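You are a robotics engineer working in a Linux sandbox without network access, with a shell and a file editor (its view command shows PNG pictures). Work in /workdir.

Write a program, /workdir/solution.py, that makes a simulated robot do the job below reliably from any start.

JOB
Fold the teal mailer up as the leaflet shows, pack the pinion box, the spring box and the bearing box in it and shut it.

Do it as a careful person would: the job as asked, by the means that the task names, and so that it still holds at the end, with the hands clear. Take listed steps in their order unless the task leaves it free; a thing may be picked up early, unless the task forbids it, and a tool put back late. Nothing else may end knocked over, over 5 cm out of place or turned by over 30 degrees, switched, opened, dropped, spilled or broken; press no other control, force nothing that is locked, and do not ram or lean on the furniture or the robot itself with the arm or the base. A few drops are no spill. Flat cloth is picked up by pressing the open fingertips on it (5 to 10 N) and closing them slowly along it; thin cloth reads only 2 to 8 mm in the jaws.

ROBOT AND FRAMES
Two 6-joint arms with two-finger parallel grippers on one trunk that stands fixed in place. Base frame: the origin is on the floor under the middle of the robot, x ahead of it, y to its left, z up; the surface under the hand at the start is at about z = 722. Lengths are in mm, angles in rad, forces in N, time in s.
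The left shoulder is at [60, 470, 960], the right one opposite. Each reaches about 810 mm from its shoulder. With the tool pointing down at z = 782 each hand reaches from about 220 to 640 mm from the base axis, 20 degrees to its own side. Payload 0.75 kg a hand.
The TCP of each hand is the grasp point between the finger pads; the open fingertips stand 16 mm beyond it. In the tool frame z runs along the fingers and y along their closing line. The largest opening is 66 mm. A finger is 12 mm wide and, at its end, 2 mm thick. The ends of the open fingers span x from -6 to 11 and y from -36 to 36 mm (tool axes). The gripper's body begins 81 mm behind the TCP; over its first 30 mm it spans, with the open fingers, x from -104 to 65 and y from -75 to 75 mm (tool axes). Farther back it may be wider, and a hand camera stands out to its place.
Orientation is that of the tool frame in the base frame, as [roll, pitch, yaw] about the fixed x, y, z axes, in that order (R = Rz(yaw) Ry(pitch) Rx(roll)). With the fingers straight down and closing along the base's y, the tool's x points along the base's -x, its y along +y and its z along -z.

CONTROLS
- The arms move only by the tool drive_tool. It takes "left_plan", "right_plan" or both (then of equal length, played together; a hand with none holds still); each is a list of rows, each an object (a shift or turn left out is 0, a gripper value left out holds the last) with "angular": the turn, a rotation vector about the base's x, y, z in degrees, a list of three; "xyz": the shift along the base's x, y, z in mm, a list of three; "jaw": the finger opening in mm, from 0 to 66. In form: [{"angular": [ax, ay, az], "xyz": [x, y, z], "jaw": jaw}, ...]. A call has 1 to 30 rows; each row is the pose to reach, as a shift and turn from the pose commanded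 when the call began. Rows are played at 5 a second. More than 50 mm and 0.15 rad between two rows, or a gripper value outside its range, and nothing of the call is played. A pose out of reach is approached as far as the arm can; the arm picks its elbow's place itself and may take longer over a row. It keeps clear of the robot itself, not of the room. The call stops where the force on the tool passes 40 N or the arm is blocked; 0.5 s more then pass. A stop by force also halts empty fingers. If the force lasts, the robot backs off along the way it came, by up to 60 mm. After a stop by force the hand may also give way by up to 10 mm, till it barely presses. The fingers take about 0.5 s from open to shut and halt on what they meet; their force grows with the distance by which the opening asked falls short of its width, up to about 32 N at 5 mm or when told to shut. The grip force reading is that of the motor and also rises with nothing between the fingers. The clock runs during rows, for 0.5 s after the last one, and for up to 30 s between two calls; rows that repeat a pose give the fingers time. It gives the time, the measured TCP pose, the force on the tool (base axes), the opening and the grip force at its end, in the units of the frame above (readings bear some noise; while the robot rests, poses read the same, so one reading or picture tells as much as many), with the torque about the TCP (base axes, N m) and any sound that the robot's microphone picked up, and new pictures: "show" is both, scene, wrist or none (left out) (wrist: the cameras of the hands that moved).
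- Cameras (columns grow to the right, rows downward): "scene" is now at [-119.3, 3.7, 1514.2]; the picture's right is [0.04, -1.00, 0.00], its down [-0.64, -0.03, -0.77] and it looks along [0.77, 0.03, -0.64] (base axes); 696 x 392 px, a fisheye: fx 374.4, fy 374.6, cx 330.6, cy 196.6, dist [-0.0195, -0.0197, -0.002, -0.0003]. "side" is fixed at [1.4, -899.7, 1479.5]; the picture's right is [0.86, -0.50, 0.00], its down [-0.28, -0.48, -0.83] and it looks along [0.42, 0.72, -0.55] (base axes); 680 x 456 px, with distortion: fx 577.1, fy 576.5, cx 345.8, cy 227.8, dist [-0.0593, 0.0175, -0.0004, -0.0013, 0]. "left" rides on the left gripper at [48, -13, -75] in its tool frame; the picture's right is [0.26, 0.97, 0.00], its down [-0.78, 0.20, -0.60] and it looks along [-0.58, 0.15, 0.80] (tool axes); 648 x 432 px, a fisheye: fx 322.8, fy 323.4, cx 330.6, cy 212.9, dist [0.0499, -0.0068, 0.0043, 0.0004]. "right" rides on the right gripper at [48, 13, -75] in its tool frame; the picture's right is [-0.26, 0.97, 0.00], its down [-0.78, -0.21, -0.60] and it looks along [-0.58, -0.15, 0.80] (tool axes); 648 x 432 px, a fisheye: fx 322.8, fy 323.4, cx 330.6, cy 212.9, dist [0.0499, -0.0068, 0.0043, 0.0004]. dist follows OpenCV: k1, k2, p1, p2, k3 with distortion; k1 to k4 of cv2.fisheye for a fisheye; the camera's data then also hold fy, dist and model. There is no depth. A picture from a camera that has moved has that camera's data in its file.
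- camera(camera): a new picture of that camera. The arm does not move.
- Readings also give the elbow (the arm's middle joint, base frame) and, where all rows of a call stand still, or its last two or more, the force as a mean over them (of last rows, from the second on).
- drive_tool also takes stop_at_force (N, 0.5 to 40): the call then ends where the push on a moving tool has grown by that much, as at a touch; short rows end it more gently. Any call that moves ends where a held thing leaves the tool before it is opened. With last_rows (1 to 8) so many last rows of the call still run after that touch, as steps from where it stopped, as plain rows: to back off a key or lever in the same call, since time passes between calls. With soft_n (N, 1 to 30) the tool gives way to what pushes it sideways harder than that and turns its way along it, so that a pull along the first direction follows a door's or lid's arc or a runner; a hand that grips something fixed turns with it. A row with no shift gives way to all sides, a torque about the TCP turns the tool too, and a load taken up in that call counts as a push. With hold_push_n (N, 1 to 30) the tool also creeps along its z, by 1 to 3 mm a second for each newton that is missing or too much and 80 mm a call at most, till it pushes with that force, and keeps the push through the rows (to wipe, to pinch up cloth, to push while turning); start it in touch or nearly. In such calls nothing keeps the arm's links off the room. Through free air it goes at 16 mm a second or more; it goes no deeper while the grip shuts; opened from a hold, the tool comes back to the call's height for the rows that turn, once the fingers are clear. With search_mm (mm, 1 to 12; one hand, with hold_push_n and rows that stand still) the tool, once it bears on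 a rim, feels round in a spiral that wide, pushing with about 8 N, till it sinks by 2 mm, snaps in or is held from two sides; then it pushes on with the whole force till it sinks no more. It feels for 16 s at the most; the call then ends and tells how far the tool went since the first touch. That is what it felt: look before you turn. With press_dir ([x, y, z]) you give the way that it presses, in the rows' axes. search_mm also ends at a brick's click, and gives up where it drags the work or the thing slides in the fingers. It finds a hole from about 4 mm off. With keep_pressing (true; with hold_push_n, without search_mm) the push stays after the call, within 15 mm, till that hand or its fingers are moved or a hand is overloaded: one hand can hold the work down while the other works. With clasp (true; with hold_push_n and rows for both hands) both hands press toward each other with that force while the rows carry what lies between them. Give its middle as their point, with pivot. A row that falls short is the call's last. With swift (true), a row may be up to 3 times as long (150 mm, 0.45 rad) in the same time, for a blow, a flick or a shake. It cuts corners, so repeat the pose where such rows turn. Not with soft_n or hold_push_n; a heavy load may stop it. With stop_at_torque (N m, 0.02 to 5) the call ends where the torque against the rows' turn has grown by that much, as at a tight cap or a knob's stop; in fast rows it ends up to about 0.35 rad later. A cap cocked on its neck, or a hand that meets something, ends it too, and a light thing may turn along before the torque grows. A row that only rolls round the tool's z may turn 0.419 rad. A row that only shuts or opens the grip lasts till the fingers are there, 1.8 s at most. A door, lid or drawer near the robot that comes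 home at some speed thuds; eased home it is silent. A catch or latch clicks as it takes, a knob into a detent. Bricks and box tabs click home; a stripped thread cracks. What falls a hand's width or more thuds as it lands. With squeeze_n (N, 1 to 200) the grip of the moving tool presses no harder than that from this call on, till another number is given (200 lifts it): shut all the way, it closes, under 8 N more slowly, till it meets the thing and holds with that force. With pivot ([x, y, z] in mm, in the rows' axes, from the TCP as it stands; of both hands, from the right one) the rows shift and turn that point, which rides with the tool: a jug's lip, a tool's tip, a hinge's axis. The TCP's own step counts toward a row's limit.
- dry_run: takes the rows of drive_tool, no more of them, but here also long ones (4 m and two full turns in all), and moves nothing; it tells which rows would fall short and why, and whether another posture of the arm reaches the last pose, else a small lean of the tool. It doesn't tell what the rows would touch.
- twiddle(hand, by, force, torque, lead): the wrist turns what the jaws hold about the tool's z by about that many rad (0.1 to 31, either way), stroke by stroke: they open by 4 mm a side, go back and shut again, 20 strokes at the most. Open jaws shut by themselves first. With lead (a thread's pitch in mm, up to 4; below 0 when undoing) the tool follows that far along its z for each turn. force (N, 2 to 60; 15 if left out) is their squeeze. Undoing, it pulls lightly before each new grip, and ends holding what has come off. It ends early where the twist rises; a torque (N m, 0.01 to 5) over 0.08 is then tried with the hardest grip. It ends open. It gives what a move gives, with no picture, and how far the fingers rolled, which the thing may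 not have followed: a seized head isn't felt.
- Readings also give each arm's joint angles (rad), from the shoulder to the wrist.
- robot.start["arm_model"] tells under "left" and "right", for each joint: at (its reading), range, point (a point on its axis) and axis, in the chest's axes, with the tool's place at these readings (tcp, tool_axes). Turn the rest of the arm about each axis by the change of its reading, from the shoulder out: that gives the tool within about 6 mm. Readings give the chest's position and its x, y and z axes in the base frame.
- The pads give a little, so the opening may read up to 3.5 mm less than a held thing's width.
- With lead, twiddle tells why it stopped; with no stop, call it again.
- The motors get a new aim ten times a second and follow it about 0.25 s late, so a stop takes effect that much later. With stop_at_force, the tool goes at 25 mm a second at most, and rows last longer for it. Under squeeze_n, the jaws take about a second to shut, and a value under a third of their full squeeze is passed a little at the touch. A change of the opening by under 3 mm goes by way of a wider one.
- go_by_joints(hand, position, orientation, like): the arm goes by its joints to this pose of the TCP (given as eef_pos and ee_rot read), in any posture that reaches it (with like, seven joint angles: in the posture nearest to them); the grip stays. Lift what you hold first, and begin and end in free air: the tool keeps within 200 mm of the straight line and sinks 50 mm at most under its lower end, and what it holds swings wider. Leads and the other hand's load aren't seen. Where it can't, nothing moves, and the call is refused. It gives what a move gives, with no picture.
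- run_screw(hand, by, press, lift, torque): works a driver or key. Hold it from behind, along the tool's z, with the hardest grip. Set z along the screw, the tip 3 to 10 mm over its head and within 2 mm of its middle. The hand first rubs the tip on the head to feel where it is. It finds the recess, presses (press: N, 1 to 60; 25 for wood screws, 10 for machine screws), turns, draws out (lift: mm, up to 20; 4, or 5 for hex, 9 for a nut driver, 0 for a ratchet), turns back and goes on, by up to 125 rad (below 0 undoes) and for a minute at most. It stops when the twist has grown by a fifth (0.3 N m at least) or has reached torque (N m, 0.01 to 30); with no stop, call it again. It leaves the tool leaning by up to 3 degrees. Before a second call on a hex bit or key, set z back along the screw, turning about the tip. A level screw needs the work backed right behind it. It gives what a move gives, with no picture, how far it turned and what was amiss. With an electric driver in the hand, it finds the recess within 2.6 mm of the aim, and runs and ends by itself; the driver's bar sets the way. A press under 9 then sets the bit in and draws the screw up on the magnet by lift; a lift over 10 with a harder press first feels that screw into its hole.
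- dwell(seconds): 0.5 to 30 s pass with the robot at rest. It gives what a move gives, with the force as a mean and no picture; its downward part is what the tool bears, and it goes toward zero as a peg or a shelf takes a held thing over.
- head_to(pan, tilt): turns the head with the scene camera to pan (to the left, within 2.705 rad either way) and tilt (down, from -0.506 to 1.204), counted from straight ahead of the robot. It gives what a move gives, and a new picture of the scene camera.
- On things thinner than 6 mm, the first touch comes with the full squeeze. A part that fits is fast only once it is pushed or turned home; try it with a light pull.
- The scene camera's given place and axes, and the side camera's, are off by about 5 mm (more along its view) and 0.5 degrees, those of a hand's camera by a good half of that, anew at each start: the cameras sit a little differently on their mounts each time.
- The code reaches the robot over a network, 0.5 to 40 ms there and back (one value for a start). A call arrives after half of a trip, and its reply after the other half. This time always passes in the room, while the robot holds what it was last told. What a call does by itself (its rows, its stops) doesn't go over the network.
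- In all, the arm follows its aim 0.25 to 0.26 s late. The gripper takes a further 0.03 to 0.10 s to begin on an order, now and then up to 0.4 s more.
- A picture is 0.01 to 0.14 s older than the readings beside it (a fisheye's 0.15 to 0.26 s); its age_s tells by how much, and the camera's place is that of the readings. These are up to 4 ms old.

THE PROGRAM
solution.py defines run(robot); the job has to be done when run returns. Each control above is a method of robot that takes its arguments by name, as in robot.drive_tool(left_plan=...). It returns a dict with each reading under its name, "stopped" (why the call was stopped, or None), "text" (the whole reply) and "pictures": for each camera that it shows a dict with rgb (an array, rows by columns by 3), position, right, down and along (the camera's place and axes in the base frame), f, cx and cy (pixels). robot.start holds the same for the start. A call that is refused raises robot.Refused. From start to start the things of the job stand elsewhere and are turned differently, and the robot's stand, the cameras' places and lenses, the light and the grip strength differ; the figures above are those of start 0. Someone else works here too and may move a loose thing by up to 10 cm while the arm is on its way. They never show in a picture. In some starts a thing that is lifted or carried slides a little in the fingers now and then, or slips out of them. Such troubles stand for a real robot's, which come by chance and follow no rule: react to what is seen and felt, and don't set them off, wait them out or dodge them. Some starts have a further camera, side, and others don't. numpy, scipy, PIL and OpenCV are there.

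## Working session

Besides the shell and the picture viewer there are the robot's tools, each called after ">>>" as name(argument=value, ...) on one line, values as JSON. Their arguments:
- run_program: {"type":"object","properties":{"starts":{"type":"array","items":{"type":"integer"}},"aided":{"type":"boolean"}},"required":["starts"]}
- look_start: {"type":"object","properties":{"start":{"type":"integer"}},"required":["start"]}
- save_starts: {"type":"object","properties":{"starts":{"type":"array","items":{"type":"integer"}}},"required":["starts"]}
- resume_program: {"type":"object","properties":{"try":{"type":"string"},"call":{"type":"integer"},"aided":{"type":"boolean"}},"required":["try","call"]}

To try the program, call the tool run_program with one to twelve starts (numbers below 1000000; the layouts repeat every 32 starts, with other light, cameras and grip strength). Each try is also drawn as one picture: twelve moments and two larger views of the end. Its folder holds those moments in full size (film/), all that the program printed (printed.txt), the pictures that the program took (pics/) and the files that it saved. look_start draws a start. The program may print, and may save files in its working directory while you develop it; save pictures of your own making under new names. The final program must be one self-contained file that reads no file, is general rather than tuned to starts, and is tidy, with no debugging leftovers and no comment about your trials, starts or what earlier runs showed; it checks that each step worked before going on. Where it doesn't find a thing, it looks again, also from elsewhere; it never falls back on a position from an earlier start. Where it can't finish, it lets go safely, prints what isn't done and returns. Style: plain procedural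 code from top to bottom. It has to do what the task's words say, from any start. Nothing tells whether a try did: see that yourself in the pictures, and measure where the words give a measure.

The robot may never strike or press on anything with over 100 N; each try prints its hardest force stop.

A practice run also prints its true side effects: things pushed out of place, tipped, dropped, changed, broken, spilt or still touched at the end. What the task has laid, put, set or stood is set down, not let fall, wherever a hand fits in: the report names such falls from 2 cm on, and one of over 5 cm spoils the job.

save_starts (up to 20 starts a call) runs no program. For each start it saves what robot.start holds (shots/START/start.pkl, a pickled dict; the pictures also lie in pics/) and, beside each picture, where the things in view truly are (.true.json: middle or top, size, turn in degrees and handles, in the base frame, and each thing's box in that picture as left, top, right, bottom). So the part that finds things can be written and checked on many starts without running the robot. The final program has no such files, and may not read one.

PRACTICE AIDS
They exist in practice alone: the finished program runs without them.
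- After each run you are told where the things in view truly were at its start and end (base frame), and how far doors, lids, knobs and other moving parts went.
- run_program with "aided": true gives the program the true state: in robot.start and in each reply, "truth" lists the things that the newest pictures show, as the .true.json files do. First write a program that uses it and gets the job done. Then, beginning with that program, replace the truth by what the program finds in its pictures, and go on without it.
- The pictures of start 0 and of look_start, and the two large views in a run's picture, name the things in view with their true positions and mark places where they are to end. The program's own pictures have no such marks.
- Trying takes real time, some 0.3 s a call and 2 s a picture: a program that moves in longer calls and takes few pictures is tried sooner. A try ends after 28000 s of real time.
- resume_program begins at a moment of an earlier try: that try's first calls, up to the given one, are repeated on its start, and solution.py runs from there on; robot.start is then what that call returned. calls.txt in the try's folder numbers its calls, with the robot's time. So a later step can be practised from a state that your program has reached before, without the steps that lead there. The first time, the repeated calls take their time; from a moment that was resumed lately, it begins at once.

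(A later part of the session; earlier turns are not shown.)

```bash
cd /workdir && sed -n 305,352p dev/job.py && cat dev/core.py dev/ex.py dev/drv.py dev/model.py
```

```text
        R = orient(s * np.interp(angle, [10, 120], [-102, -58] if wall == "back" else [-85, -86]), 50, s * e * 90)
        return tip_to(p + away * np.array([0, s * 0.6, 0.8]), R, 0, free=free)

    first = np.clip(BOX["angles"][ear] - 20, -55, 40)
    via = tip_to([-10, s * 165, 190], orient(-90 * s, 0, 0), 66, free=True)
    move(robot, step=40, left=[via, leg(first, 70, True), leg(first)])
    trim(robot, ["left"], 2)
    move(robot, step=12, left=[leg(a) for a in range(0, 121, 20) if a > first])
    move(robot, step=8, left=[leg(a) for a in (135, 144, 150, 150)])
    say(robot, "ear over", "left")
    take_readings(robot.dwell(seconds=12))
    move(robot, step=15, left=[leg(a) for a in (130, 105, 80, 55)] + [leg(55, 90), via])
    BOX["angles"][ear] = 88
    look(robot, "left", changed={wall: (70, 97), ear: (-45, 100)})


def flap_leg(side, y, z, tilt, jaw, finger, lean, swing=0, push=None, free=False):
    """The outer (finger 1) or inner (-1) fingertip at y, z in the side flap's cross section."""
    s = SIDES[side]
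    R = rot_y(-rad(lean)) @ orient((swing - 90) * s, tilt, 90 * s)
    return tip_to([-12, s * y, z], R, jaw, push, -s * finger * jaw / 2, free)


def curl(radius, angle):
    """y, z of a point on the inner wall, bent that far from the upright outer wall."""
    bend, a = rad(min(angle, 90)), rad(angle)
    return (83.3 - 7 * np.sin(bend) - radius * np.sin(a) + 2 * np.cos(a), 62.7 + 7 * np.cos(bend) + radius * np.cos(a) + 2 * np.sin(a))


def raise_flap(robot, side):
    """Scoops the side flap up and curls it over once, so that it stays half raised."""
    def leg(y, z, free=False):
        return flap_leg(side, y, z, 45, 66, 1, np.interp(z, [30, 90], [0, 15]), free=free)

    def arc(angle, radius=112):
        return leg(83.3 + radius * np.cos(rad(angle)), 1.5 + radius * np.sin(rad(angle)))

    move(robot, step=40, left=[leg(230, 70, True), leg(222, 8)])
    trim(robot, ["left"], 2)
    move(robot, step=7, left=[leg(216, 2), arc(0.5, 113), arc(10), arc(20)])
    say(robot, "scooped", "left")
    move(robot, step=15, left=[arc(a) for a in (35, 50, 65, 80)] + [leg(*curl(43, 0))])
    move(robot, step=12, left=[leg(*curl(43, a)) for a in (25, 50, 75, 100)])
    say(robot, "curled", "left")
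    move(robot, step=20, left=[leg(*curl(43, a)) for a in (70, 35, 0)] + [arc(70), arc(52), leg(185, 110), leg(185, 160)])
    park(robot, "left")
    BOX["angles"].update({side + " top": 22, side + " inner": 22})
    look(robot, "left", changed={side + " outer": (0, 55)})
import numpy as np
from scipy.spatial.transform import Rotation

# ---------------------------------------------------------------- arm model
HANDS = ("left", "right")
SHOULDER = {"left": np.array([60.0, 470, 960]), "right": np.array([60.0, -470, 960])}
SIGNS = {"left": np.array([-1.0, 1, 1, -1, 1, -1]), "right": np.ones(6)}
LOW = np.array([-3.05, -1.81, 0.04, -3.05, -1.83, -3.05])
HIGH = np.array([3.05, 1.22, 3.10, 3.05, 2.19, 3.05])
FLANGE = np.array([[0.0, 0, 1], [0, 1, 0], [-1, 0, 0]])
DOWN = np.diag([-1.0, 1, -1])
LAG = np.array([4.5, 12.5, 7.0, 2.5, 2.5, 6.0]) * 1e-3      # rad that friction holds a joint back
GIVE = np.array([5.0, 4.3, 4.0, 15.0, 5.0, 50.0]) * 1e-6    # rad per N mm
rad = np.radians
ARM = {}
HEARD = []


def rot_x(a):
    c, s = np.cos(a), np.sin(a)
    return np.array([[1, 0, 0], [0, c, -s], [0, s, c]])


def rot_y(a):
    c, s = np.cos(a), np.sin(a)
    return np.array([[c, 0, s], [0, 1, 0], [-s, 0, c]])


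def rot_z(a):
    c, s = np.cos(a), np.sin(a)
    return np.array([[c, -s, 0], [s, c, 0], [0, 0, 1]])


def rotvec(R):
    return Rotation.from_matrix(R).as_rotvec()


def rotmat(w):
    return Rotation.from_rotvec(w).as_matrix()


def orient(heading, tilt, spin=0):
    """Tool axes: fingers tilted from the vertical toward a heading, then spun about themselves (degrees)."""
    return rot_z(rad(heading)) @ rot_y(-rad(tilt)) @ DOWN @ rot_z(rad(spin))


def chain(hand, q):
    """TCP, tool axes, joint axes and points on these axes."""
    q = q * SIGNS[hand]
    R1 = rot_z(q[0])
    R2 = R1 @ rot_y(q[1])
    elbow = SHOULDER[hand] + R2 @ [60, 0, 300]
    R3 = R2 @ rot_y(q[2] - np.pi / 2)
    wrist = elbow + 300 * R3[:, 0]
    R4 = R3 @ rot_x(q[3])
    R5 = R4 @ rot_y(q[4])
    axes = np.array([R1[:, 2], R1[:, 1], R1[:, 1], R3[:, 0], R4[:, 1], R5[:, 0]]) * SIGNS[hand][:, None]
    points = np.array([SHOULDER[hand], SHOULDER[hand], elbow, wrist, wrist, wrist])
    return wrist + 199.7 * R5[:, 0], R5 @ rot_x(q[5]) @ FLANGE, axes, points


def solve(hand, P, R, like=None):
    """Joint angles for a pose (the wrist posture nearest to like), or None beyond the arm's length."""
    w = P - 199.7 * R[:, 2] - SHOULDER[hand]
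    flat, dist, upper = np.hypot(w[0], w[1]), np.linalg.norm(w), np.hypot(60, 300)
    if dist > upper + 299.5:
        return None
    lean = np.arctan2(flat, w[2]) - np.arccos((upper ** 2 + dist ** 2 - 300 ** 2) / (2 * upper * dist))
    bend = np.pi - np.arccos((upper ** 2 + 300 ** 2 - dist ** 2) / (600 * upper))
    q1, q2, q3 = np.arctan2(w[1], w[0]), lean - np.arctan2(60, 300), bend + np.arctan2(60, 300)
    M = (rot_z(q1) @ rot_y(q2 + q3 - np.pi / 2)).T @ R @ FLANGE.T
    q4, q5, q6 = np.arctan2(M[1, 0], -M[2, 0]), np.arccos(np.clip(M[0, 0], -1, 1)), np.arctan2(M[0, 1], M[0, 2])
    both = [np.array([q1, q2, q3, q4, q5, q6]) * SIGNS[hand],
            np.array([q1, q2, q3, q4 - np.copysign(np.pi, q4), -q5, q6 - np.copysign(np.pi, q6)]) * SIGNS[hand]]
    if like is None:
        return both[0] if abs(q4) < 2.6 else both[1]
    return min(both, key=lambda q: np.abs(q - like).sum())


def sag(hand, q):
    """How far each joint hangs off its command under the arm's weight."""
    P, R, axes, points = chain(hand, q)
    load = lambda at: (np.cross(at - points, [0, 0, -1e-6]) * axes).sum(1)
    return (load(points[2]) * [0, 49, 0, 0, 0, 0] + load(points[3]) * [0, -17, 45, 0, 0, 0]
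            + load(P) * [0, 35, -4, 51, 17, 0] + (load(P - 100 * R[:, 0]) - load(P)) * [0, 0, 0, -22, -18, 39])


# ---------------------------------------------------------------- moving
class Trouble(Exception):
    """The job cannot go on as planned."""


def read_pose(reply, hand):
    return np.array(reply[hand + "_eef_pos"]), Rotation.from_euler("xyz", reply[hand + "_ee_rot"]).as_matrix()


def take_readings(reply):
    HEARD.extend(line for line in reply["text"].split("\n") if line.startswith("heard"))
    for hand, arm in ARM.items():
        joints = np.delete(np.array(reply[hand + "_joint angles"]), 2)
        arm["pose"] = read_pose(reply, hand)
        fine = solve(hand, *arm["pose"], like=joints)
        arm["read"] = fine if fine is not None and np.abs(fine - joints).max() < 0.02 else joints
        arm["force"] = np.array(reply.get(hand + "_mean force", reply[hand + "_ft_force"]))
        arm["width"] = reply[hand + "_gripper_width"]


def begin(robot):
    for hand in HANDS:
        ARM[hand] = dict(offset=np.zeros(6), mount=np.zeros(6), sense=np.zeros(6), bias=np.zeros(6),
                         lag=LAG.copy(), push=np.zeros(3), jaw=66.0)
    take_readings(robot.start)
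    for hand, arm in ARM.items():
        arm["goal"] = arm["read"].copy()
        arm["command"] = (chain(hand, arm["read"] - sag(hand, arm["read"]))[0], DOWN)


def hand_pose(hand, key="read"):
    """Where the hand truly is (or, with key "goal", where it was last sent)."""
    return chain(hand, ARM[hand][key] + ARM[hand]["offset"])[:2]


def joints_for(hand, P, R, like=None):
    q = solve(hand, P, R, like)
    if q is None or (q - ARM[hand]["offset"] < LOW + 0.03).any() or (q - ARM[hand]["offset"] > HIGH - 0.03).any():
        raise Trouble("the %s hand cannot reach %s" % (hand, np.round(P)))
    return q - ARM[hand]["offset"]


def stations(hand, way, step):
    """Cuts a way of (TCP, axes, jaw, push, free) into rows of (joints, jaw, push); free legs go by the joints."""
    arm = ARM[hand]
    q, jaw, push, rows = arm["goal"], arm["jaw"], arm["push"], []
    for P1, R1, jaw1, push1, free in way:
        P0, R0 = chain(hand, q + arm["offset"])[:2]
        q0, jaw0, push0 = q, jaw, push
        P1, R1 = P0 if P1 is None else P1, R0 if R1 is None else R1
        jaw, push = jaw if jaw1 is None else jaw1, np.zeros(3) if push1 is None else np.array(push1, float)
        turn = rotvec(R1 @ R0.T)
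        count = max(np.linalg.norm(P1 - P0) / step, np.linalg.norm(turn) / min(0.11, step / 100), 1)
        if free:
            q1 = joints_for(hand, P1, R1)
            count = max(count, np.abs(q1 - q0).max() / 0.12)
        count = int(np.ceil(count - 1e-6))
        for t in np.arange(1, count + 1) / count:
            q = q0 + (q1 - q0) * t if free else joints_for(hand, P0 + (P1 - P0) * t, rotmat(turn * t) @ R0, q)
            rows.append((q, jaw0 + (jaw - jaw0) * t, push0 + (push - push0) * t))
    return rows


def aims(hand, rows):
    """Commanded poses that make the soft arm pass through these rows, no step larger than is allowed."""
    arm = ARM[hand]
    last, sense, pose, out = arm["goal"], arm["sense"], arm["command"], []
    for q, jaw, push in rows:
        sense = np.clip(sense + (q - last) / 0.002, -1, 1)
        P, R, axes, points = chain(hand, q)
        torque = np.cross(axes, P + 16 * R[:, 2] - points) @ push
        P, R = chain(hand, q - sag(hand, q) + arm["lag"] * sense + GIVE * torque)[:2]
        P, R = P + arm["bias"][:3], rotmat(arm["bias"][3:]) @ R
        turn = rotvec(R @ pose[1].T)
        count = int(max(np.linalg.norm(P - pose[0]) / 48, np.linalg.norm(turn) / 0.145, np.abs(q - last).max() / 0.2)) + 1
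        for t in np.arange(1, count + 1) / count:
            out.append(dict(command=(pose[0] + (P - pose[0]) * t, rotmat(turn * t) @ pose[1]),
                            goal=last + (q - last) * t, sense=sense, jaw=jaw, push=push))
        last, pose = q, (P, R)
    return out


def play(robot, rows, **options):
    """Plays rows of both hands together. A stopped call makes the measured pose the new starting point."""
    for hand, arm in ARM.items():
        if arm.pop("slack", False) and hand not in rows:
            rows = {**rows, hand: [(arm["goal"], arm["jaw"], arm["push"])]}
    plans = {hand: aims(hand, r) for hand, r in rows.items()}
    total = max(len(p) for p in plans.values())
    for first in range(0, total, 30):
        last, call, ends = min(first + 30, total), {}, {}
        for hand, plan in plans.items():
            P0, R0 = ARM[hand]["command"]
            part = [plan[min(i, len(plan) - 1)] for i in range(first, last)]
            call[hand + "_plan"] = [dict(xyz=(a["command"][0] - P0).tolist(), jaw=float(np.clip(a["jaw"], 0, 66)),
                                         angular=np.degrees(rotvec(a["command"][1] @ R0.T)).tolist()) for a in part]
            ends[hand] = part[-1]
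        reply = robot.drive_tool(**call, **options)
        for hand, end in ends.items():
            ARM[hand].update(end)
        take_readings(reply)
        if reply["stopped"] or "out of reach" in reply["text"]:
            for hand, arm in ARM.items():
                held = chain(hand, arm["read"] - sag(hand, arm["read"]))[:2]
                if hand in plans:
                    arm.update(command=held, goal=arm["read"], sense=np.zeros(6), push=np.zeros(3), bias=np.zeros(6))
                elif reply["stopped"]:
                    arm.update(command=held, bias=np.zeros(6), slack=True)
            if "left the tool" in str(reply["stopped"]):
                done = first + int(reply["stopped"].split("row ")[1].split()[0])
                rest = {hand: [(a["goal"], a["jaw"], a["push"]) for a in plan[min(done, len(plan) - 1):]]
                        for hand, plan in plans.items()}
                return play(robot, rest, **options)
            raise Trouble(reply["stopped"] or [l for l in reply["text"].split("\n") if "out of reach" in l][0])
    return reply


def move(robot, step=20, left=None, right=None, **options):
    ways = {hand: way for hand, way in zip(HANDS, (left, right)) if way}
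    return play(robot, {hand: stations(hand, way, step) for hand, way in ways.items()}, **options)


def trim(robot, hands, tolerance=1.2):
    """In free air: corrects what is left between the goal and the readings.
    A big joint's miss is laid partly to its friction and partly to a bias of the command."""
    for share, slack in ((0.9, 1), (0.5, 1), (0.5, 1.2), (0.5, 1.4), (0.5, 1.6), (0.5, 1.8)):
        rows = {}
        for hand in hands:
            arm = ARM[hand]
            (P0, R0), (P1, R1, axes, points) = arm["pose"], chain(hand, arm["goal"])
            miss = np.r_[P1 - P0, rotvec(R1 @ R0.T)]
            if np.linalg.norm(miss * [1, 1, 1, 30, 30, 30]) > tolerance * slack:
                joints, sense = (arm["goal"] - arm["read"])[:3], arm["sense"][:3]
                off = np.abs(joints) > 0.0013
                sliding = off & (np.abs(sense) > 0.9)
                arm["lag"][:3] = np.clip(arm["lag"][:3] + (1 - share) * joints * sense * sliding, 0.6 * LAG[:3], 1.4 * LAG[:3])
                miss -= (joints * (1 - share * sliding)) @ np.c_[np.cross(axes, P1 - points), axes][:3]
                limit = np.array([30, 30, 30, 0.1, 0.1, 0.1])
                arm["bias"] = np.clip(arm["bias"] + miss, -limit, limit)
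                arm["sense"] = np.r_[np.where(off, np.sign(joints), sense), arm["sense"][3:]]
                rows[hand] = [(arm["goal"], arm["jaw"], arm["push"])]
        if not rows:
            break
        play(robot, rows)
import sys; sys.path.insert(0,'/workdir/dev')
import drv, job, core
from drv import *
KEYS=['front','back','left front ear','left back ear','left outer','left top','left inner']
def full(r,t,h='left',cams=()):
    for c in cams: r.camera(camera=c)
    T=G['true']; print(G['n'],t,np.round(tip_now(h),1),'F',np.round(BOX['axes'].T@ARM[h]['force']).astype(int),'j%.0f'%ARM[h]['width'],' '.join('%s=%.0f%s'%(short(k),T[k],'' if G['stamp'][k]>=G['n']-len(cams) else '?') for k in KEYS if k in T),flush=True)
def leg(y, z, jaw=66, finger=-1, tilt=10, push=None, free=False):
    return flap_leg('left', y, z, tilt, jaw, finger, LEAN, np.interp(y + 30 * (finger < 0), [110, 200], [0, 25]), push, free)
def lagged(r,way,step,n):
    rows=stations('left',way,step); jaws=[ARM['left']['jaw']]*n+[x[1] for x in rows]; rows=rows+[rows[-1]]*n
    if n<0: jaws=jaws[-n:]+[jaws[-1]]*-n
    play(r,{'left':[(q,j,p) for (q,_,p),j in zip(rows,jaws)]})
def approach(r):
    move(r, step=40, left=[leg(175, 160, 50, tilt=8, free=True), leg(165, 86, 50, tilt=8)])
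    trim(r, ["left"], 2)
    move(r, step=15, left=[leg(135, 84, 50, tilt=8), leg(105, 86, tilt=8), leg(80, 88), leg(62, 85)])
def pinch(r):
    move(r, step=3, squeeze_n=200, left=[leg(85.5, 18, jaw, 1, 0) for jaw in (25, 19, 13)])
    move(r, step=3, left=[leg(80, 19, 0, 0, 0)] * 3)
    full(r,'pinched')
    move(r, step=2, left=[leg(80, 19, 0, 0, 0)] * 3 + [leg(80, 5, 0, 0, 0)], squeeze_n=10)
    full(r,'dragged')
def adopt(robot,run,hold=None,angles={}):
    """state in the middle of an unaided try: calibration from another run, pose and angles from the truth"""
    restore(run); r=Spy(robot); G['true'].clear(); G['stamp']={}; G['n']=0; absorb(robot.start); take_readings(robot.start)
    for h,a in ARM.items():
        a.update(goal=a['read'].copy(),sense=np.zeros(6),bias=np.zeros(6),push=np.zeros(3),jaw=a['width'],command=chain(h,a['read']-sag(h,a['read']))[:2])
    for c in ('left','scene','right'): r.camera(camera=c)
    p=G['true']['pose']+G['gauge']; set_frame(p[:2],p[2]); BOX['angles'].update({k:v for k,v in G['true'].items() if k in HINGES}); BOX['angles'].update(angles)
    return r
"""dev driver: runs main.STEPS with logging, marks, truth comparison"""
import pickle, os, time, traceback
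import core, see, find, job, main
from main import *
np.set_printoptions(suppress=True,precision=1,linewidth=200)
G={'n':0,'true':{},'gauge':np.zeros(3),'pics':{}}; OPT={'override':False}
NAMES={'front wall':'front','back wall':'back','lid':'lid','tuck flap':'tuck'}
for sd in SIDES: NAMES.update({sd+' front ear':sd+' front ear',sd+' back ear':sd+' back ear',sd+' lid wing':sd+' wing',sd+' outer wall':sd+' outer',sd+' wall top':sd+' top',sd+' inner wall':sd+' inner'})
def short(n): return ''.join(w[0] for w in n.split()).upper() if ' ' in n else n
def absorb(r):
    fresh={}
    for t in r.get('truth',[]) or []:
        k=t['name'].replace('teal mailer ','')
        if 'now' in t and k in NAMES: fresh[NAMES[k]]=t['now']
        elif t['name']=='teal mailer': fresh['pose']=np.array([*t['centre'][:2],t['yaw']+90.]); fresh['tilt']=t['tilt']
        elif t['name'] in SIZES: fresh[t['name']]=(t['centre'],t['yaw'],t['tilt'])
    G['true'].update(fresh); G['fresh']=fresh; G.setdefault('stamp',{}).update({k:G['n'] for k in fresh})
class Spy:
    def __init__(s,robot): s.rb=robot; s.start=robot.start; s.last=robot.start; s.Refused=robot.Refused
    def __getattr__(s,k):
        def f(**kw):
            r=getattr(s.rb,k)(**kw); G['n']+=1; s.last=r; absorb(r); G['clock']=r.get('clock',G.get('clock'))
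            for c,p in (r.get('pictures') or {}).items(): p['call']=G['n']
            open('texts.txt','a').write('#### %d %s\n%s\n'%(G['n'],k,r['text'].split('truth')[0][:2500]))
            for l in r['text'].split('\n'):
                if k not in('camera','head_to') and l and not l.startswith(('left_','right_','clock','chest','head pan','truth','left joints','right joints','stops so')): print('   NOTE',G['n'],l[:170])
            return r
        return f
def pose_error():
    e=np.r_[BOX['at'][:2],BOX['yaw']]-G['true']['pose']-G['gauge']; e[2]=(e[2]+180)%360-180; return e
def moved():
    T=G['true']; L=G.setdefault('said',{}); out=[]
    for k in HINGES:
        if k in T and abs(T[k]-L.get(k,0))>=3: out.append('%s=%.0f'%(short(k),T[k])); L[k]=T[k]
    return ' '.join(out)
def say(r,t,h='right'):
    e=''
    if 'pose' in G.get('fresh',{}):
        e=-pose_error(); e[:2]=BOX['axes'][:2,:2].T@e[:2]; e='box(%.0f,%.0f,%.0f)'%tuple(e)+(' tilt%d'%G['true']['tilt'] if G['true']['tilt']>1 else '')
    print('  ',G['n'],t,np.round(tip_now(h)).astype(int),'F',np.round(BOX['axes'].T@ARM[h]['force']).astype(int),'j%.0f'%ARM[h]['width'],moved(),e,flush=True)
def slim(views): return [{k:(np.zeros(6) if k=='wobble' else v) for k,v in w.items() if k not in('colour','hidden','votes')} for w in views]
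def seen(r,views,before,changed,share):
    T={k:v for k,v in G['true'].items() if G['stamp'][k]>=G['n']-len(views)}
    if 'pose' in G['true'] and 'side' in r.start['pictures'] and any(k not in T for k in [*changed,'pose']):
        r.camera(camera='side'); T.update(G['fresh'])
    A=BOX['angles']; o='  %d look %s (%.0f,%.0f,%.0f) s%.2f'%(G['n'],''.join(v['name'][0] for v in views),*BOX['at'][:2],BOX['yaw'],share)
    pickle.dump(dict(views=slim(views),before=before,changed=changed,true=dict(T),old=dict(G['true']),gauge=G['gauge'],arm=ARM,head=HEAD,latched=LATCHED,hold=BOX.get('hold'),after=(BOX['at'],BOX['yaw'],A)),open('look%03d.pkl'%G['n'],'wb'))
    if 'pose' not in T: print(o,' '.join('%s=%.0f'%(short(k),A[k]) for k in A if k in changed or abs(A[k]-before[2][k])>5),flush=True); return
    e=pose_error(); bad={k:A[k]-T[k] for k in HINGES if k in T and k not in LATCHED and abs(A[k]-T[k])>5}
    print(o,'err',e,' '.join('%s=%.0f/%.0f'%(short(k),A[k],T.get(k,np.nan)) for k in A if k in changed or k in bad),'|',moved(),flush=True)
    if OPT['override']:
        if np.linalg.norm(e[:2])>6 or abs(e[2])>3: print('   OVERRIDE pose'); set_frame(BOX['at'][:2]-e[:2],BOX['yaw']-e[2])
        for k in HINGES:
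            if k in T and k not in LATCHED and (k in bad or k in changed): A[k]=T[k]
def spotted(r,name,score,pose):
    T=G['true'].get(name); print('  %d spotted %s %.2f'%(G['n'],name,score),pose,T)
def calibrated(r,views,share):
    pickle.dump(dict(views=slim(views),true=dict(G['true']),start={k:v for k,v in r.start.items() if k!='pictures'}),open('calib.pkl','wb'))
    if 'pose' in G['true']: G['gauge']=np.zeros(3); G['gauge']=pose_error()
    print('  calibrated',len(views),share,BOX['at'],'%.1f'%BOX['yaw'],'gauge',G['gauge'])
    for h in HANDS: print('   ',h,np.degrees(ARM[h]['offset']),ARM[h]['mount']*[1,1,1,57,57,57])
_trim=core.trim
def trim(r,hands,*a,**k):
    m0=[hand_pose(h,'goal')[0]-hand_pose(h)[0] for h in hands]; _trim(r,hands,*a,**k)
    for h,m in zip(hands,m0):
        if np.linalg.norm(m)>8 or np.linalg.norm(hand_pose(h,'goal')[0]-hand_pose(h)[0])>2.5: print('   trim',h,m,'->',hand_pose(h,'goal')[0]-hand_pose(h)[0])
for m in (find,job,main):
    for k in ('say','seen','spotted','calibrated','trim'): setattr(m,k,globals()[k])
STATE=dict(ARM=ARM,BOX=BOX,HEAD=HEAD,ROOM=ROOM,LATCHED=LATCHED,PACKED=PACKED,G=G)
def mark(name): pickle.dump(STATE,open('%s.pkl'%name,'wb')); print('MARK',name,'call',G['n'],'t=%.0f'%(G.get('clock') or 0),flush=True)
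def restore(path):
    for k,v in pickle.load(open('/workdir/runs/%s.pkl'%path,'rb')).items(): STATE[k].clear(); STATE[k].update(v)
    for h in HANDS: ARM[h].setdefault('lag',LAG.copy())
def drive(robot,first=0,last=99,resume=None,override=False):
    import sys; out=sys.stdout; sys.stdout=open('log.txt','w')
    r=Spy(robot); OPT['override']=override; t0=time.time()
    if resume: restore(resume)
    else: begin(r); absorb(robot.start)
    for i,(what,step,*args) in list(enumerate(main.STEPS))[first:last+1]:
        print('==',i,what,flush=True)
        try: ok=main.carry_out(r,what,step,*args)
        except Exception as e:
            print('TROUBLE',repr(e),'at',' < '.join('%s:%d'%(f.name,f.lineno) for f in traceback.extract_tb(e.__traceback__)[::-1][:6])); ok=False
        if not ok: print('TROUBLE gave up'); r.camera(camera='scene'); print(moved()); break
        mark('m%d'%i)
    sys.stdout.close(); sys.stdout=out; L=open('log.txt').read().split('\n')
    print('\n'.join([l[:110] for l in L if l.startswith(('Trying','TROUBLE','Trouble','While'))][-4:]+[l for l in L if l.startswith('MARK')][-1:]))
    print('real %.0f s, cpu %.0f s'%(time.time()-t0,time.process_time())); return r
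def from_look(robot,run,mark_name,n,after=True):
    """state at a look of an earlier run (resume_program at that call)"""
    restore('%s/%s'%(run,mark_name)); L=pickle.load(open('/workdir/runs/%s/look%03d.pkl'%(run,n),'rb'))
    for h in HANDS: ARM[h].clear(); ARM[h].update({'lag':LAG.copy(),**L['arm'][h]})
    set_frame(L['after'][0],L['after'][1]); BOX['angles'].update(L['after'][2]); LATCHED.update(L['latched']); G['n']=n; G['true'].update(L['old']); G['said']=dict(G['true'])
    if 'hold' in L and L['hold']: BOX['hold']=L['hold']
    return Spy(robot)
from core import *

# ---------------------------------------------------------------- the mailer
# Its frame: x toward the lid, y to the left of that, the origin on the table under the middle of the base.
X, Y, Z = np.eye(3)
HINGES = {"front": ("base", -X, 51.5), "back": ("base", X, 51.5), "lid": ("back", X, 112.5), "tuck": ("lid", X, 212)}
SIDES = {"left": 1, "right": -1}
for side, out in (("left", Y), ("right", -Y)):
    HINGES.update({side + " front ear": ("front", out, 79.5), side + " back ear": ("back", out, 79.5),
                   side + " wing": ("lid", out, 72.5), side + " outer": ("base", out, 83.3),
                   side + " top": (side + " outer", out, 144.5), side + " inner": (side + " top", out, 151.5)})


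def panel_frame(name, angles):
    """Turn and shift that take a panel from the flat blank to its folded place."""
    if name == "base":
        return np.eye(3), np.zeros(3)
    parent, out, distance = HINGES[name]
    R0, t0 = panel_frame(parent, angles)
    R, at = rotmat(np.cross(out, Z) * rad(angles.get(name, 0))), out * distance + 1.5 * Z
    return R0 @ R, t0 + R0 @ (at - R @ at)
```

```bash
cd /workdir; ls runs | tail -40; ls; cat dev/find.py
```

```text
074_start22
074_start5
075_start23
075_start25
076_start25
077_start18
078_start18
079_start18
080_start18
081_start18
082_start18
083_start25
084_start25
085_start25
086_start0
086_start16
086_start18
086_start20
086_start25
086_start26
086_start27
086_start28
086_start3
086_start30
086_start7
086_start9
087_start101
087_start102
087_start104
087_start106
087_start107
087_start108
087_start109
087_start110
087_start111
087_start113
087_start115
087_start117
088_start111
089_start111
dev
old
pics
runs
shots
solution.py
start0
from see import *
import itertools

# ---------------------------------------------------------------- looking
CALIBRATION = {"place": [10, 10, 3], "scene": [5] * 3 + [0.009] * 3}
for hand in HANDS:
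    CALIBRATION.update({(hand, "offset"): [0.01] * 3 + [0.02] * 2 + [0.05], (hand, "mount"): [0.3] * 3 + [0.004] * 3})
LATCHED, PACKED = set(), set()


def pictures(robot, *cameras):
    take_readings(robot.dwell(seconds=0.5))
    return [view_of(name, robot.camera(camera=name)["pictures"][name]) for name in cameras]


def support(view, reach=4):
    """How well a picture bears out the model: its edges, and the teal that it covers (in cm2) less all else."""
    points, _, pixels, normal, gain = visible_edges(view)
    if not len(points):
        return 0.0
    limit = np.clip(reach * np.linalg.norm(gain, axis=1), 1.5, 45)
    offset, state = find_edges(view, pixels, normal, limit)
    shadow, pose = np.zeros(view["votes"].shape, np.uint8), camera_pose(view)
    for index, (R, t) in enumerate(zip(*placed_panels())):
        rim = EDGES[EDGES[:, 4] == index, :2] @ R[:, :2].T + 1.5 * R[:, 2] + t
        cv2.fillPoly(shadow, [np.int32(project(view, rim, pose) * 16)], 1, shift=4)
    covered = view["votes"][shadow > 0].sum() * (np.linalg.norm(pose[0] - BOX["at"] - 60 * Z) / view["f"] / 10) ** 2
    return np.where(state > 0, 1 - np.minimum(1, (offset / limit) ** 2), 0.3 * state).sum() + covered


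def locate(views, changed):
    """Fits the mailer to new pictures; changed gives the range to search for each hinge that was worked on.
    Gives the share of the model's edge points that were found."""
    steady = ~np.any([np.zeros(len(PANELS), bool)] + [CARRIES[name] for name in changed], axis=0)
    loose = {name: [3] for name in HINGES if name not in LATCHED}
    fit(views, {"place": [10, 10, 5]}, (14, 8, 5), steady)
    for name in changed:
        grids = {name: np.arange(changed[name][0], changed[name][1] + 1, 2.5 if name in ("back", "lid") else 5.0)}
        if name == "lid" and "tuck" in changed:
            grids["tuck"] = np.arange(*changed["tuck"], 12.0)
        scores = []
        for angles in itertools.product(*grids.values()):
            BOX["angles"].update(zip(grids, angles))
            scores.append((sum(support(view) for view in views), angles))
        BOX["angles"].update(zip(grids, max(scores)[1]))
        loose[name] = [6]
    found, missed = fit(views, {"place": [4, 4, 2], **loose}, (6, 4, 2.5, 2)).sum(1)
    return found / max(found + missed, 60)


def look(robot, *hands, changed={}):
    """Brings the mailer's place and angles up to date. If it isn't as expected, the whole table is searched, then every hinge."""
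    before = BOX["at"], BOX["yaw"], dict(BOX["angles"])
    for attempt in range(3):
        views = pictures(robot, "scene", *hands)
        if attempt:
            BOX["angles"].update(before[2])
            search_mailer(views[0], before[1] + np.arange(-60, 61, 6))
        if attempt == 2:
            changed = {name: (-45, 105) for name in HINGES if name not in LATCHED}
        share = locate(views, changed)
        seen(robot, views, before, changed, share)
        if share > 0.5:
            return
        robot.dwell(seconds=3)
    raise Trouble("the mailer is not to be made out")


def seen(*a): pass


# ---------------------------------------------------------------- the small boxes
SIZES = {"pinion box": (62, 44), "spring box": (56, 40), "bearing box": (50, 36)}
HEIGHT, TRAY_FLOOR = 16, 726.0


def tint(colour, name):
    """Two maps: high on the red, yellow or purple of the box of that name, and high on white."""
    red, green, blue = np.moveaxis(colour, -1, 0)
    level = {"pinion box": red - np.maximum(green, blue) - np.abs(green - blue), "spring box": np.minimum(red, green) - blue,
             "bearing box": 1.4 * (np.minimum(1.5 * red, blue) - green)}[name]
    return np.dstack([np.maximum(level / (colour.max(-1) + 20), 0), colour.min(-1) / 255])


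def part_match(view, name, top, poses):
    """For each x, y, yaw: how far the box's coloured faces and the white band on its top stand out."""
    half, eye = np.array(SIZES[name]) / 2, camera_pose(view)[0]
    along, across = np.linspace(-1, 1, 7) * (half[0] - 3), np.linspace(-1, 1, 5) * (half[1] - 3)
    face = [(u, v * half[1]) for u in along for v in (0.85, 0.4, -0.1)]
    band = [(u, v * half[1]) for u in along for v in (-0.4, -0.8)]
    rim = np.array([(u, s * half[1], 0, s) for u in along for s in (1, -1)]
                   + [(s * half[0], v, s, 0) for v in across for s in (1, -1)])
    c, s = np.cos(rad(poses[:, 2])), np.sin(rad(poses[:, 2]))
    turn = np.stack([np.c_[c, s], np.c_[-s, c]], 1)
    edge, out = poses[:, None, :2] + rim[:, :2] @ turn, rim[:, 2:] @ turn
    near = ((eye[:2] - edge) * out).sum(-1) > 0

    def level(xy, z):
        return sample(view, project(view, np.concatenate([xy, np.broadcast_to(z, xy.shape[:2])[..., None]], -1))).mean(1)

    face, band = [level(poses[:, None, :2] + np.array(points) @ turn, top) for points in (face, band)]
    within, around = level(edge - 1.5 * out, top - 0.8 * HEIGHT * near), level(edge + 2.5 * out, top - HEIGHT * near)
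    colour = 0.5 * face[:, 0] + 0.7 * within[:, 0] - around[:, 0] - 0.2 * band[:, 0]
    return colour + np.minimum(0.5 * (band[:, 1] - around[:, 1]), colour)


def find_part(view, name, floor=TRAY_FLOOR, middle=(430, -40), span=620):
    """The best match for a box in one picture: its score, and x, y and the yaw of its length."""
    view, top, size = dict(view, colour=tint(view["colour"], name)), floor + HEIGHT, int(span / 3)
    plan = from_above(view, top, middle, size, 3.0)[..., 0]
    spots, results = cv2.GaussianBlur(plan, (0, 0), 4) - cv2.GaussianBlur(plan, (0, 0), 12), []
    for _ in range(3):
        spot = cv2.minMaxLoc(spots)[3]
        cv2.circle(spots, spot, 14, -1, -1)
        pose = np.r_[np.array(middle) + (np.array(spot) - size // 2) * 3.0, 0]
        for step, turn, count in ((4, 15, 12), (1.4, 4, 4), (0.4, 1.2, 4)):
            poses = pose + np.mgrid[-4:5, -4:5, -count:count + 1].reshape(3, -1).T * [step, step, turn]
            scores = part_match(view, name, top, poses)
            pose = poses[scores.argmax()]
        results.append((scores.max(), pose))
    return max(results, key=lambda result: result[0])
```

```bash
cd /workdir && cat runs/089_start111/printed.txt | cut -c1-220 | head -40; echo ----; cat runs/087_start111/printed.txt | cut -c1-200 | head; echo ---; sed -n 270,330p runs/087_start111/calls.txt | cut -c1-170
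```

```text
[396.5  84.5 722. ] 0.9255255988356907
4 down [-7.5 71.2 22.2] F [-3  6  8] j29 front=89 back=91 LFE=89 LBE=89 LO=88 LT=70 LI=81
[ -0.4 -42.9   4.8] [-2.6 -1.7 21.7]
   NOTE 5 stopped in row 5 (left hand): the held thing left the tool; the commanded pose is now the measured one
7 13 [-12.4  80.3  14.8] F [ 7 -7 -6] j11 front=89 back=91 LFE=90 LBE=90 LO=90 LT=69 LI=109
10 pinched [-13.4  80.9  16.3] F [ 7 -8 -1] j8 front=89 back=91 LFE=90 LBE=90 LO=90 LT=68 LI=112
12 dragged [-11.7  79.2  10.2] F [-7  7 14] j9 front=89 back=91 LFE=90 LBE=90 LO=90 LT=71 LI=110
----
Trying again: the side flap is curled too far to be rolled
Trying again: the side flap is curled too far to be rolled
Trouble with the left wall: the side wall does not latch
Trying again: the side flap is curled too far to be rolled
Trying again: the side flap is curled too far to be rolled
Trying again: the side flap is curled too far to be rolled
Trouble with the left wall: the side wall does not latch
Not done: the left wall; turning the mailer round; the right ears; the right wall; turning it toward the tray; packing the pinion box; packing the spring box; packing the bearing box; turning it back;
---
270 422.5 s drive_tool
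271 427.4 s drive_tool
272 428.2 s drive_tool
273 430.9 s drive_tool
274 433.7 s drive_tool
275 435.8 s drive_tool
276 439.5 s drive_tool
277 446.0 s drive_tool
278 451.4 s drive_tool
279 452.4 s dwell
280 452.4 s camera
281 452.6 s camera
282 455.6 s drive_tool
283 457.1 s drive_tool
284 461.1 s drive_tool
285 462.6 s drive_tool
286 464.0 s drive_tool
287 466.3 s drive_tool
288 467.4 s dwell
289 467.4 s camera
290 467.5 s camera
291 472.3 s drive_tool
292 473.0 s drive_tool
293 473.8 s drive_tool
294 475.9 s drive_tool
295 477.7 s drive_tool
296 480.4 s drive_tool
297 481.8 s drive_tool
298 482.8 s drive_tool
299 483.9 s drive_tool
300 486.5 s drive_tool
301 488.9 s drive_tool
302 490.1 s drive_tool
303 493.2 s drive_tool
304 495.6 s drive_tool
305 496.8 s drive_tool
306 499.8 s drive_tool
307 502.6 s drive_tool
308 504.1 s drive_tool
309 508.1 s drive_tool
310 509.1 s dwell
311 509.2 s camera
312 509.3 s camera
313 511.2 s dwell
314 511.2 s camera
315 511.4 s camera
316 513.7 s dwell
317 513.7 s camera
318 513.8 s camera
319 515.6 s dwell
320 515.7 s camera
321 515.8 s camera
322 519.3 s drive_tool
323 520.4 s drive_tool
324 522.0 s drive_tool
325 523.1 s drive_tool
326 526.7 s drive_tool
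327 527.7 s dwell
328 527.8 s camera
329 527.9 s camera
330 528.0 s camera
```

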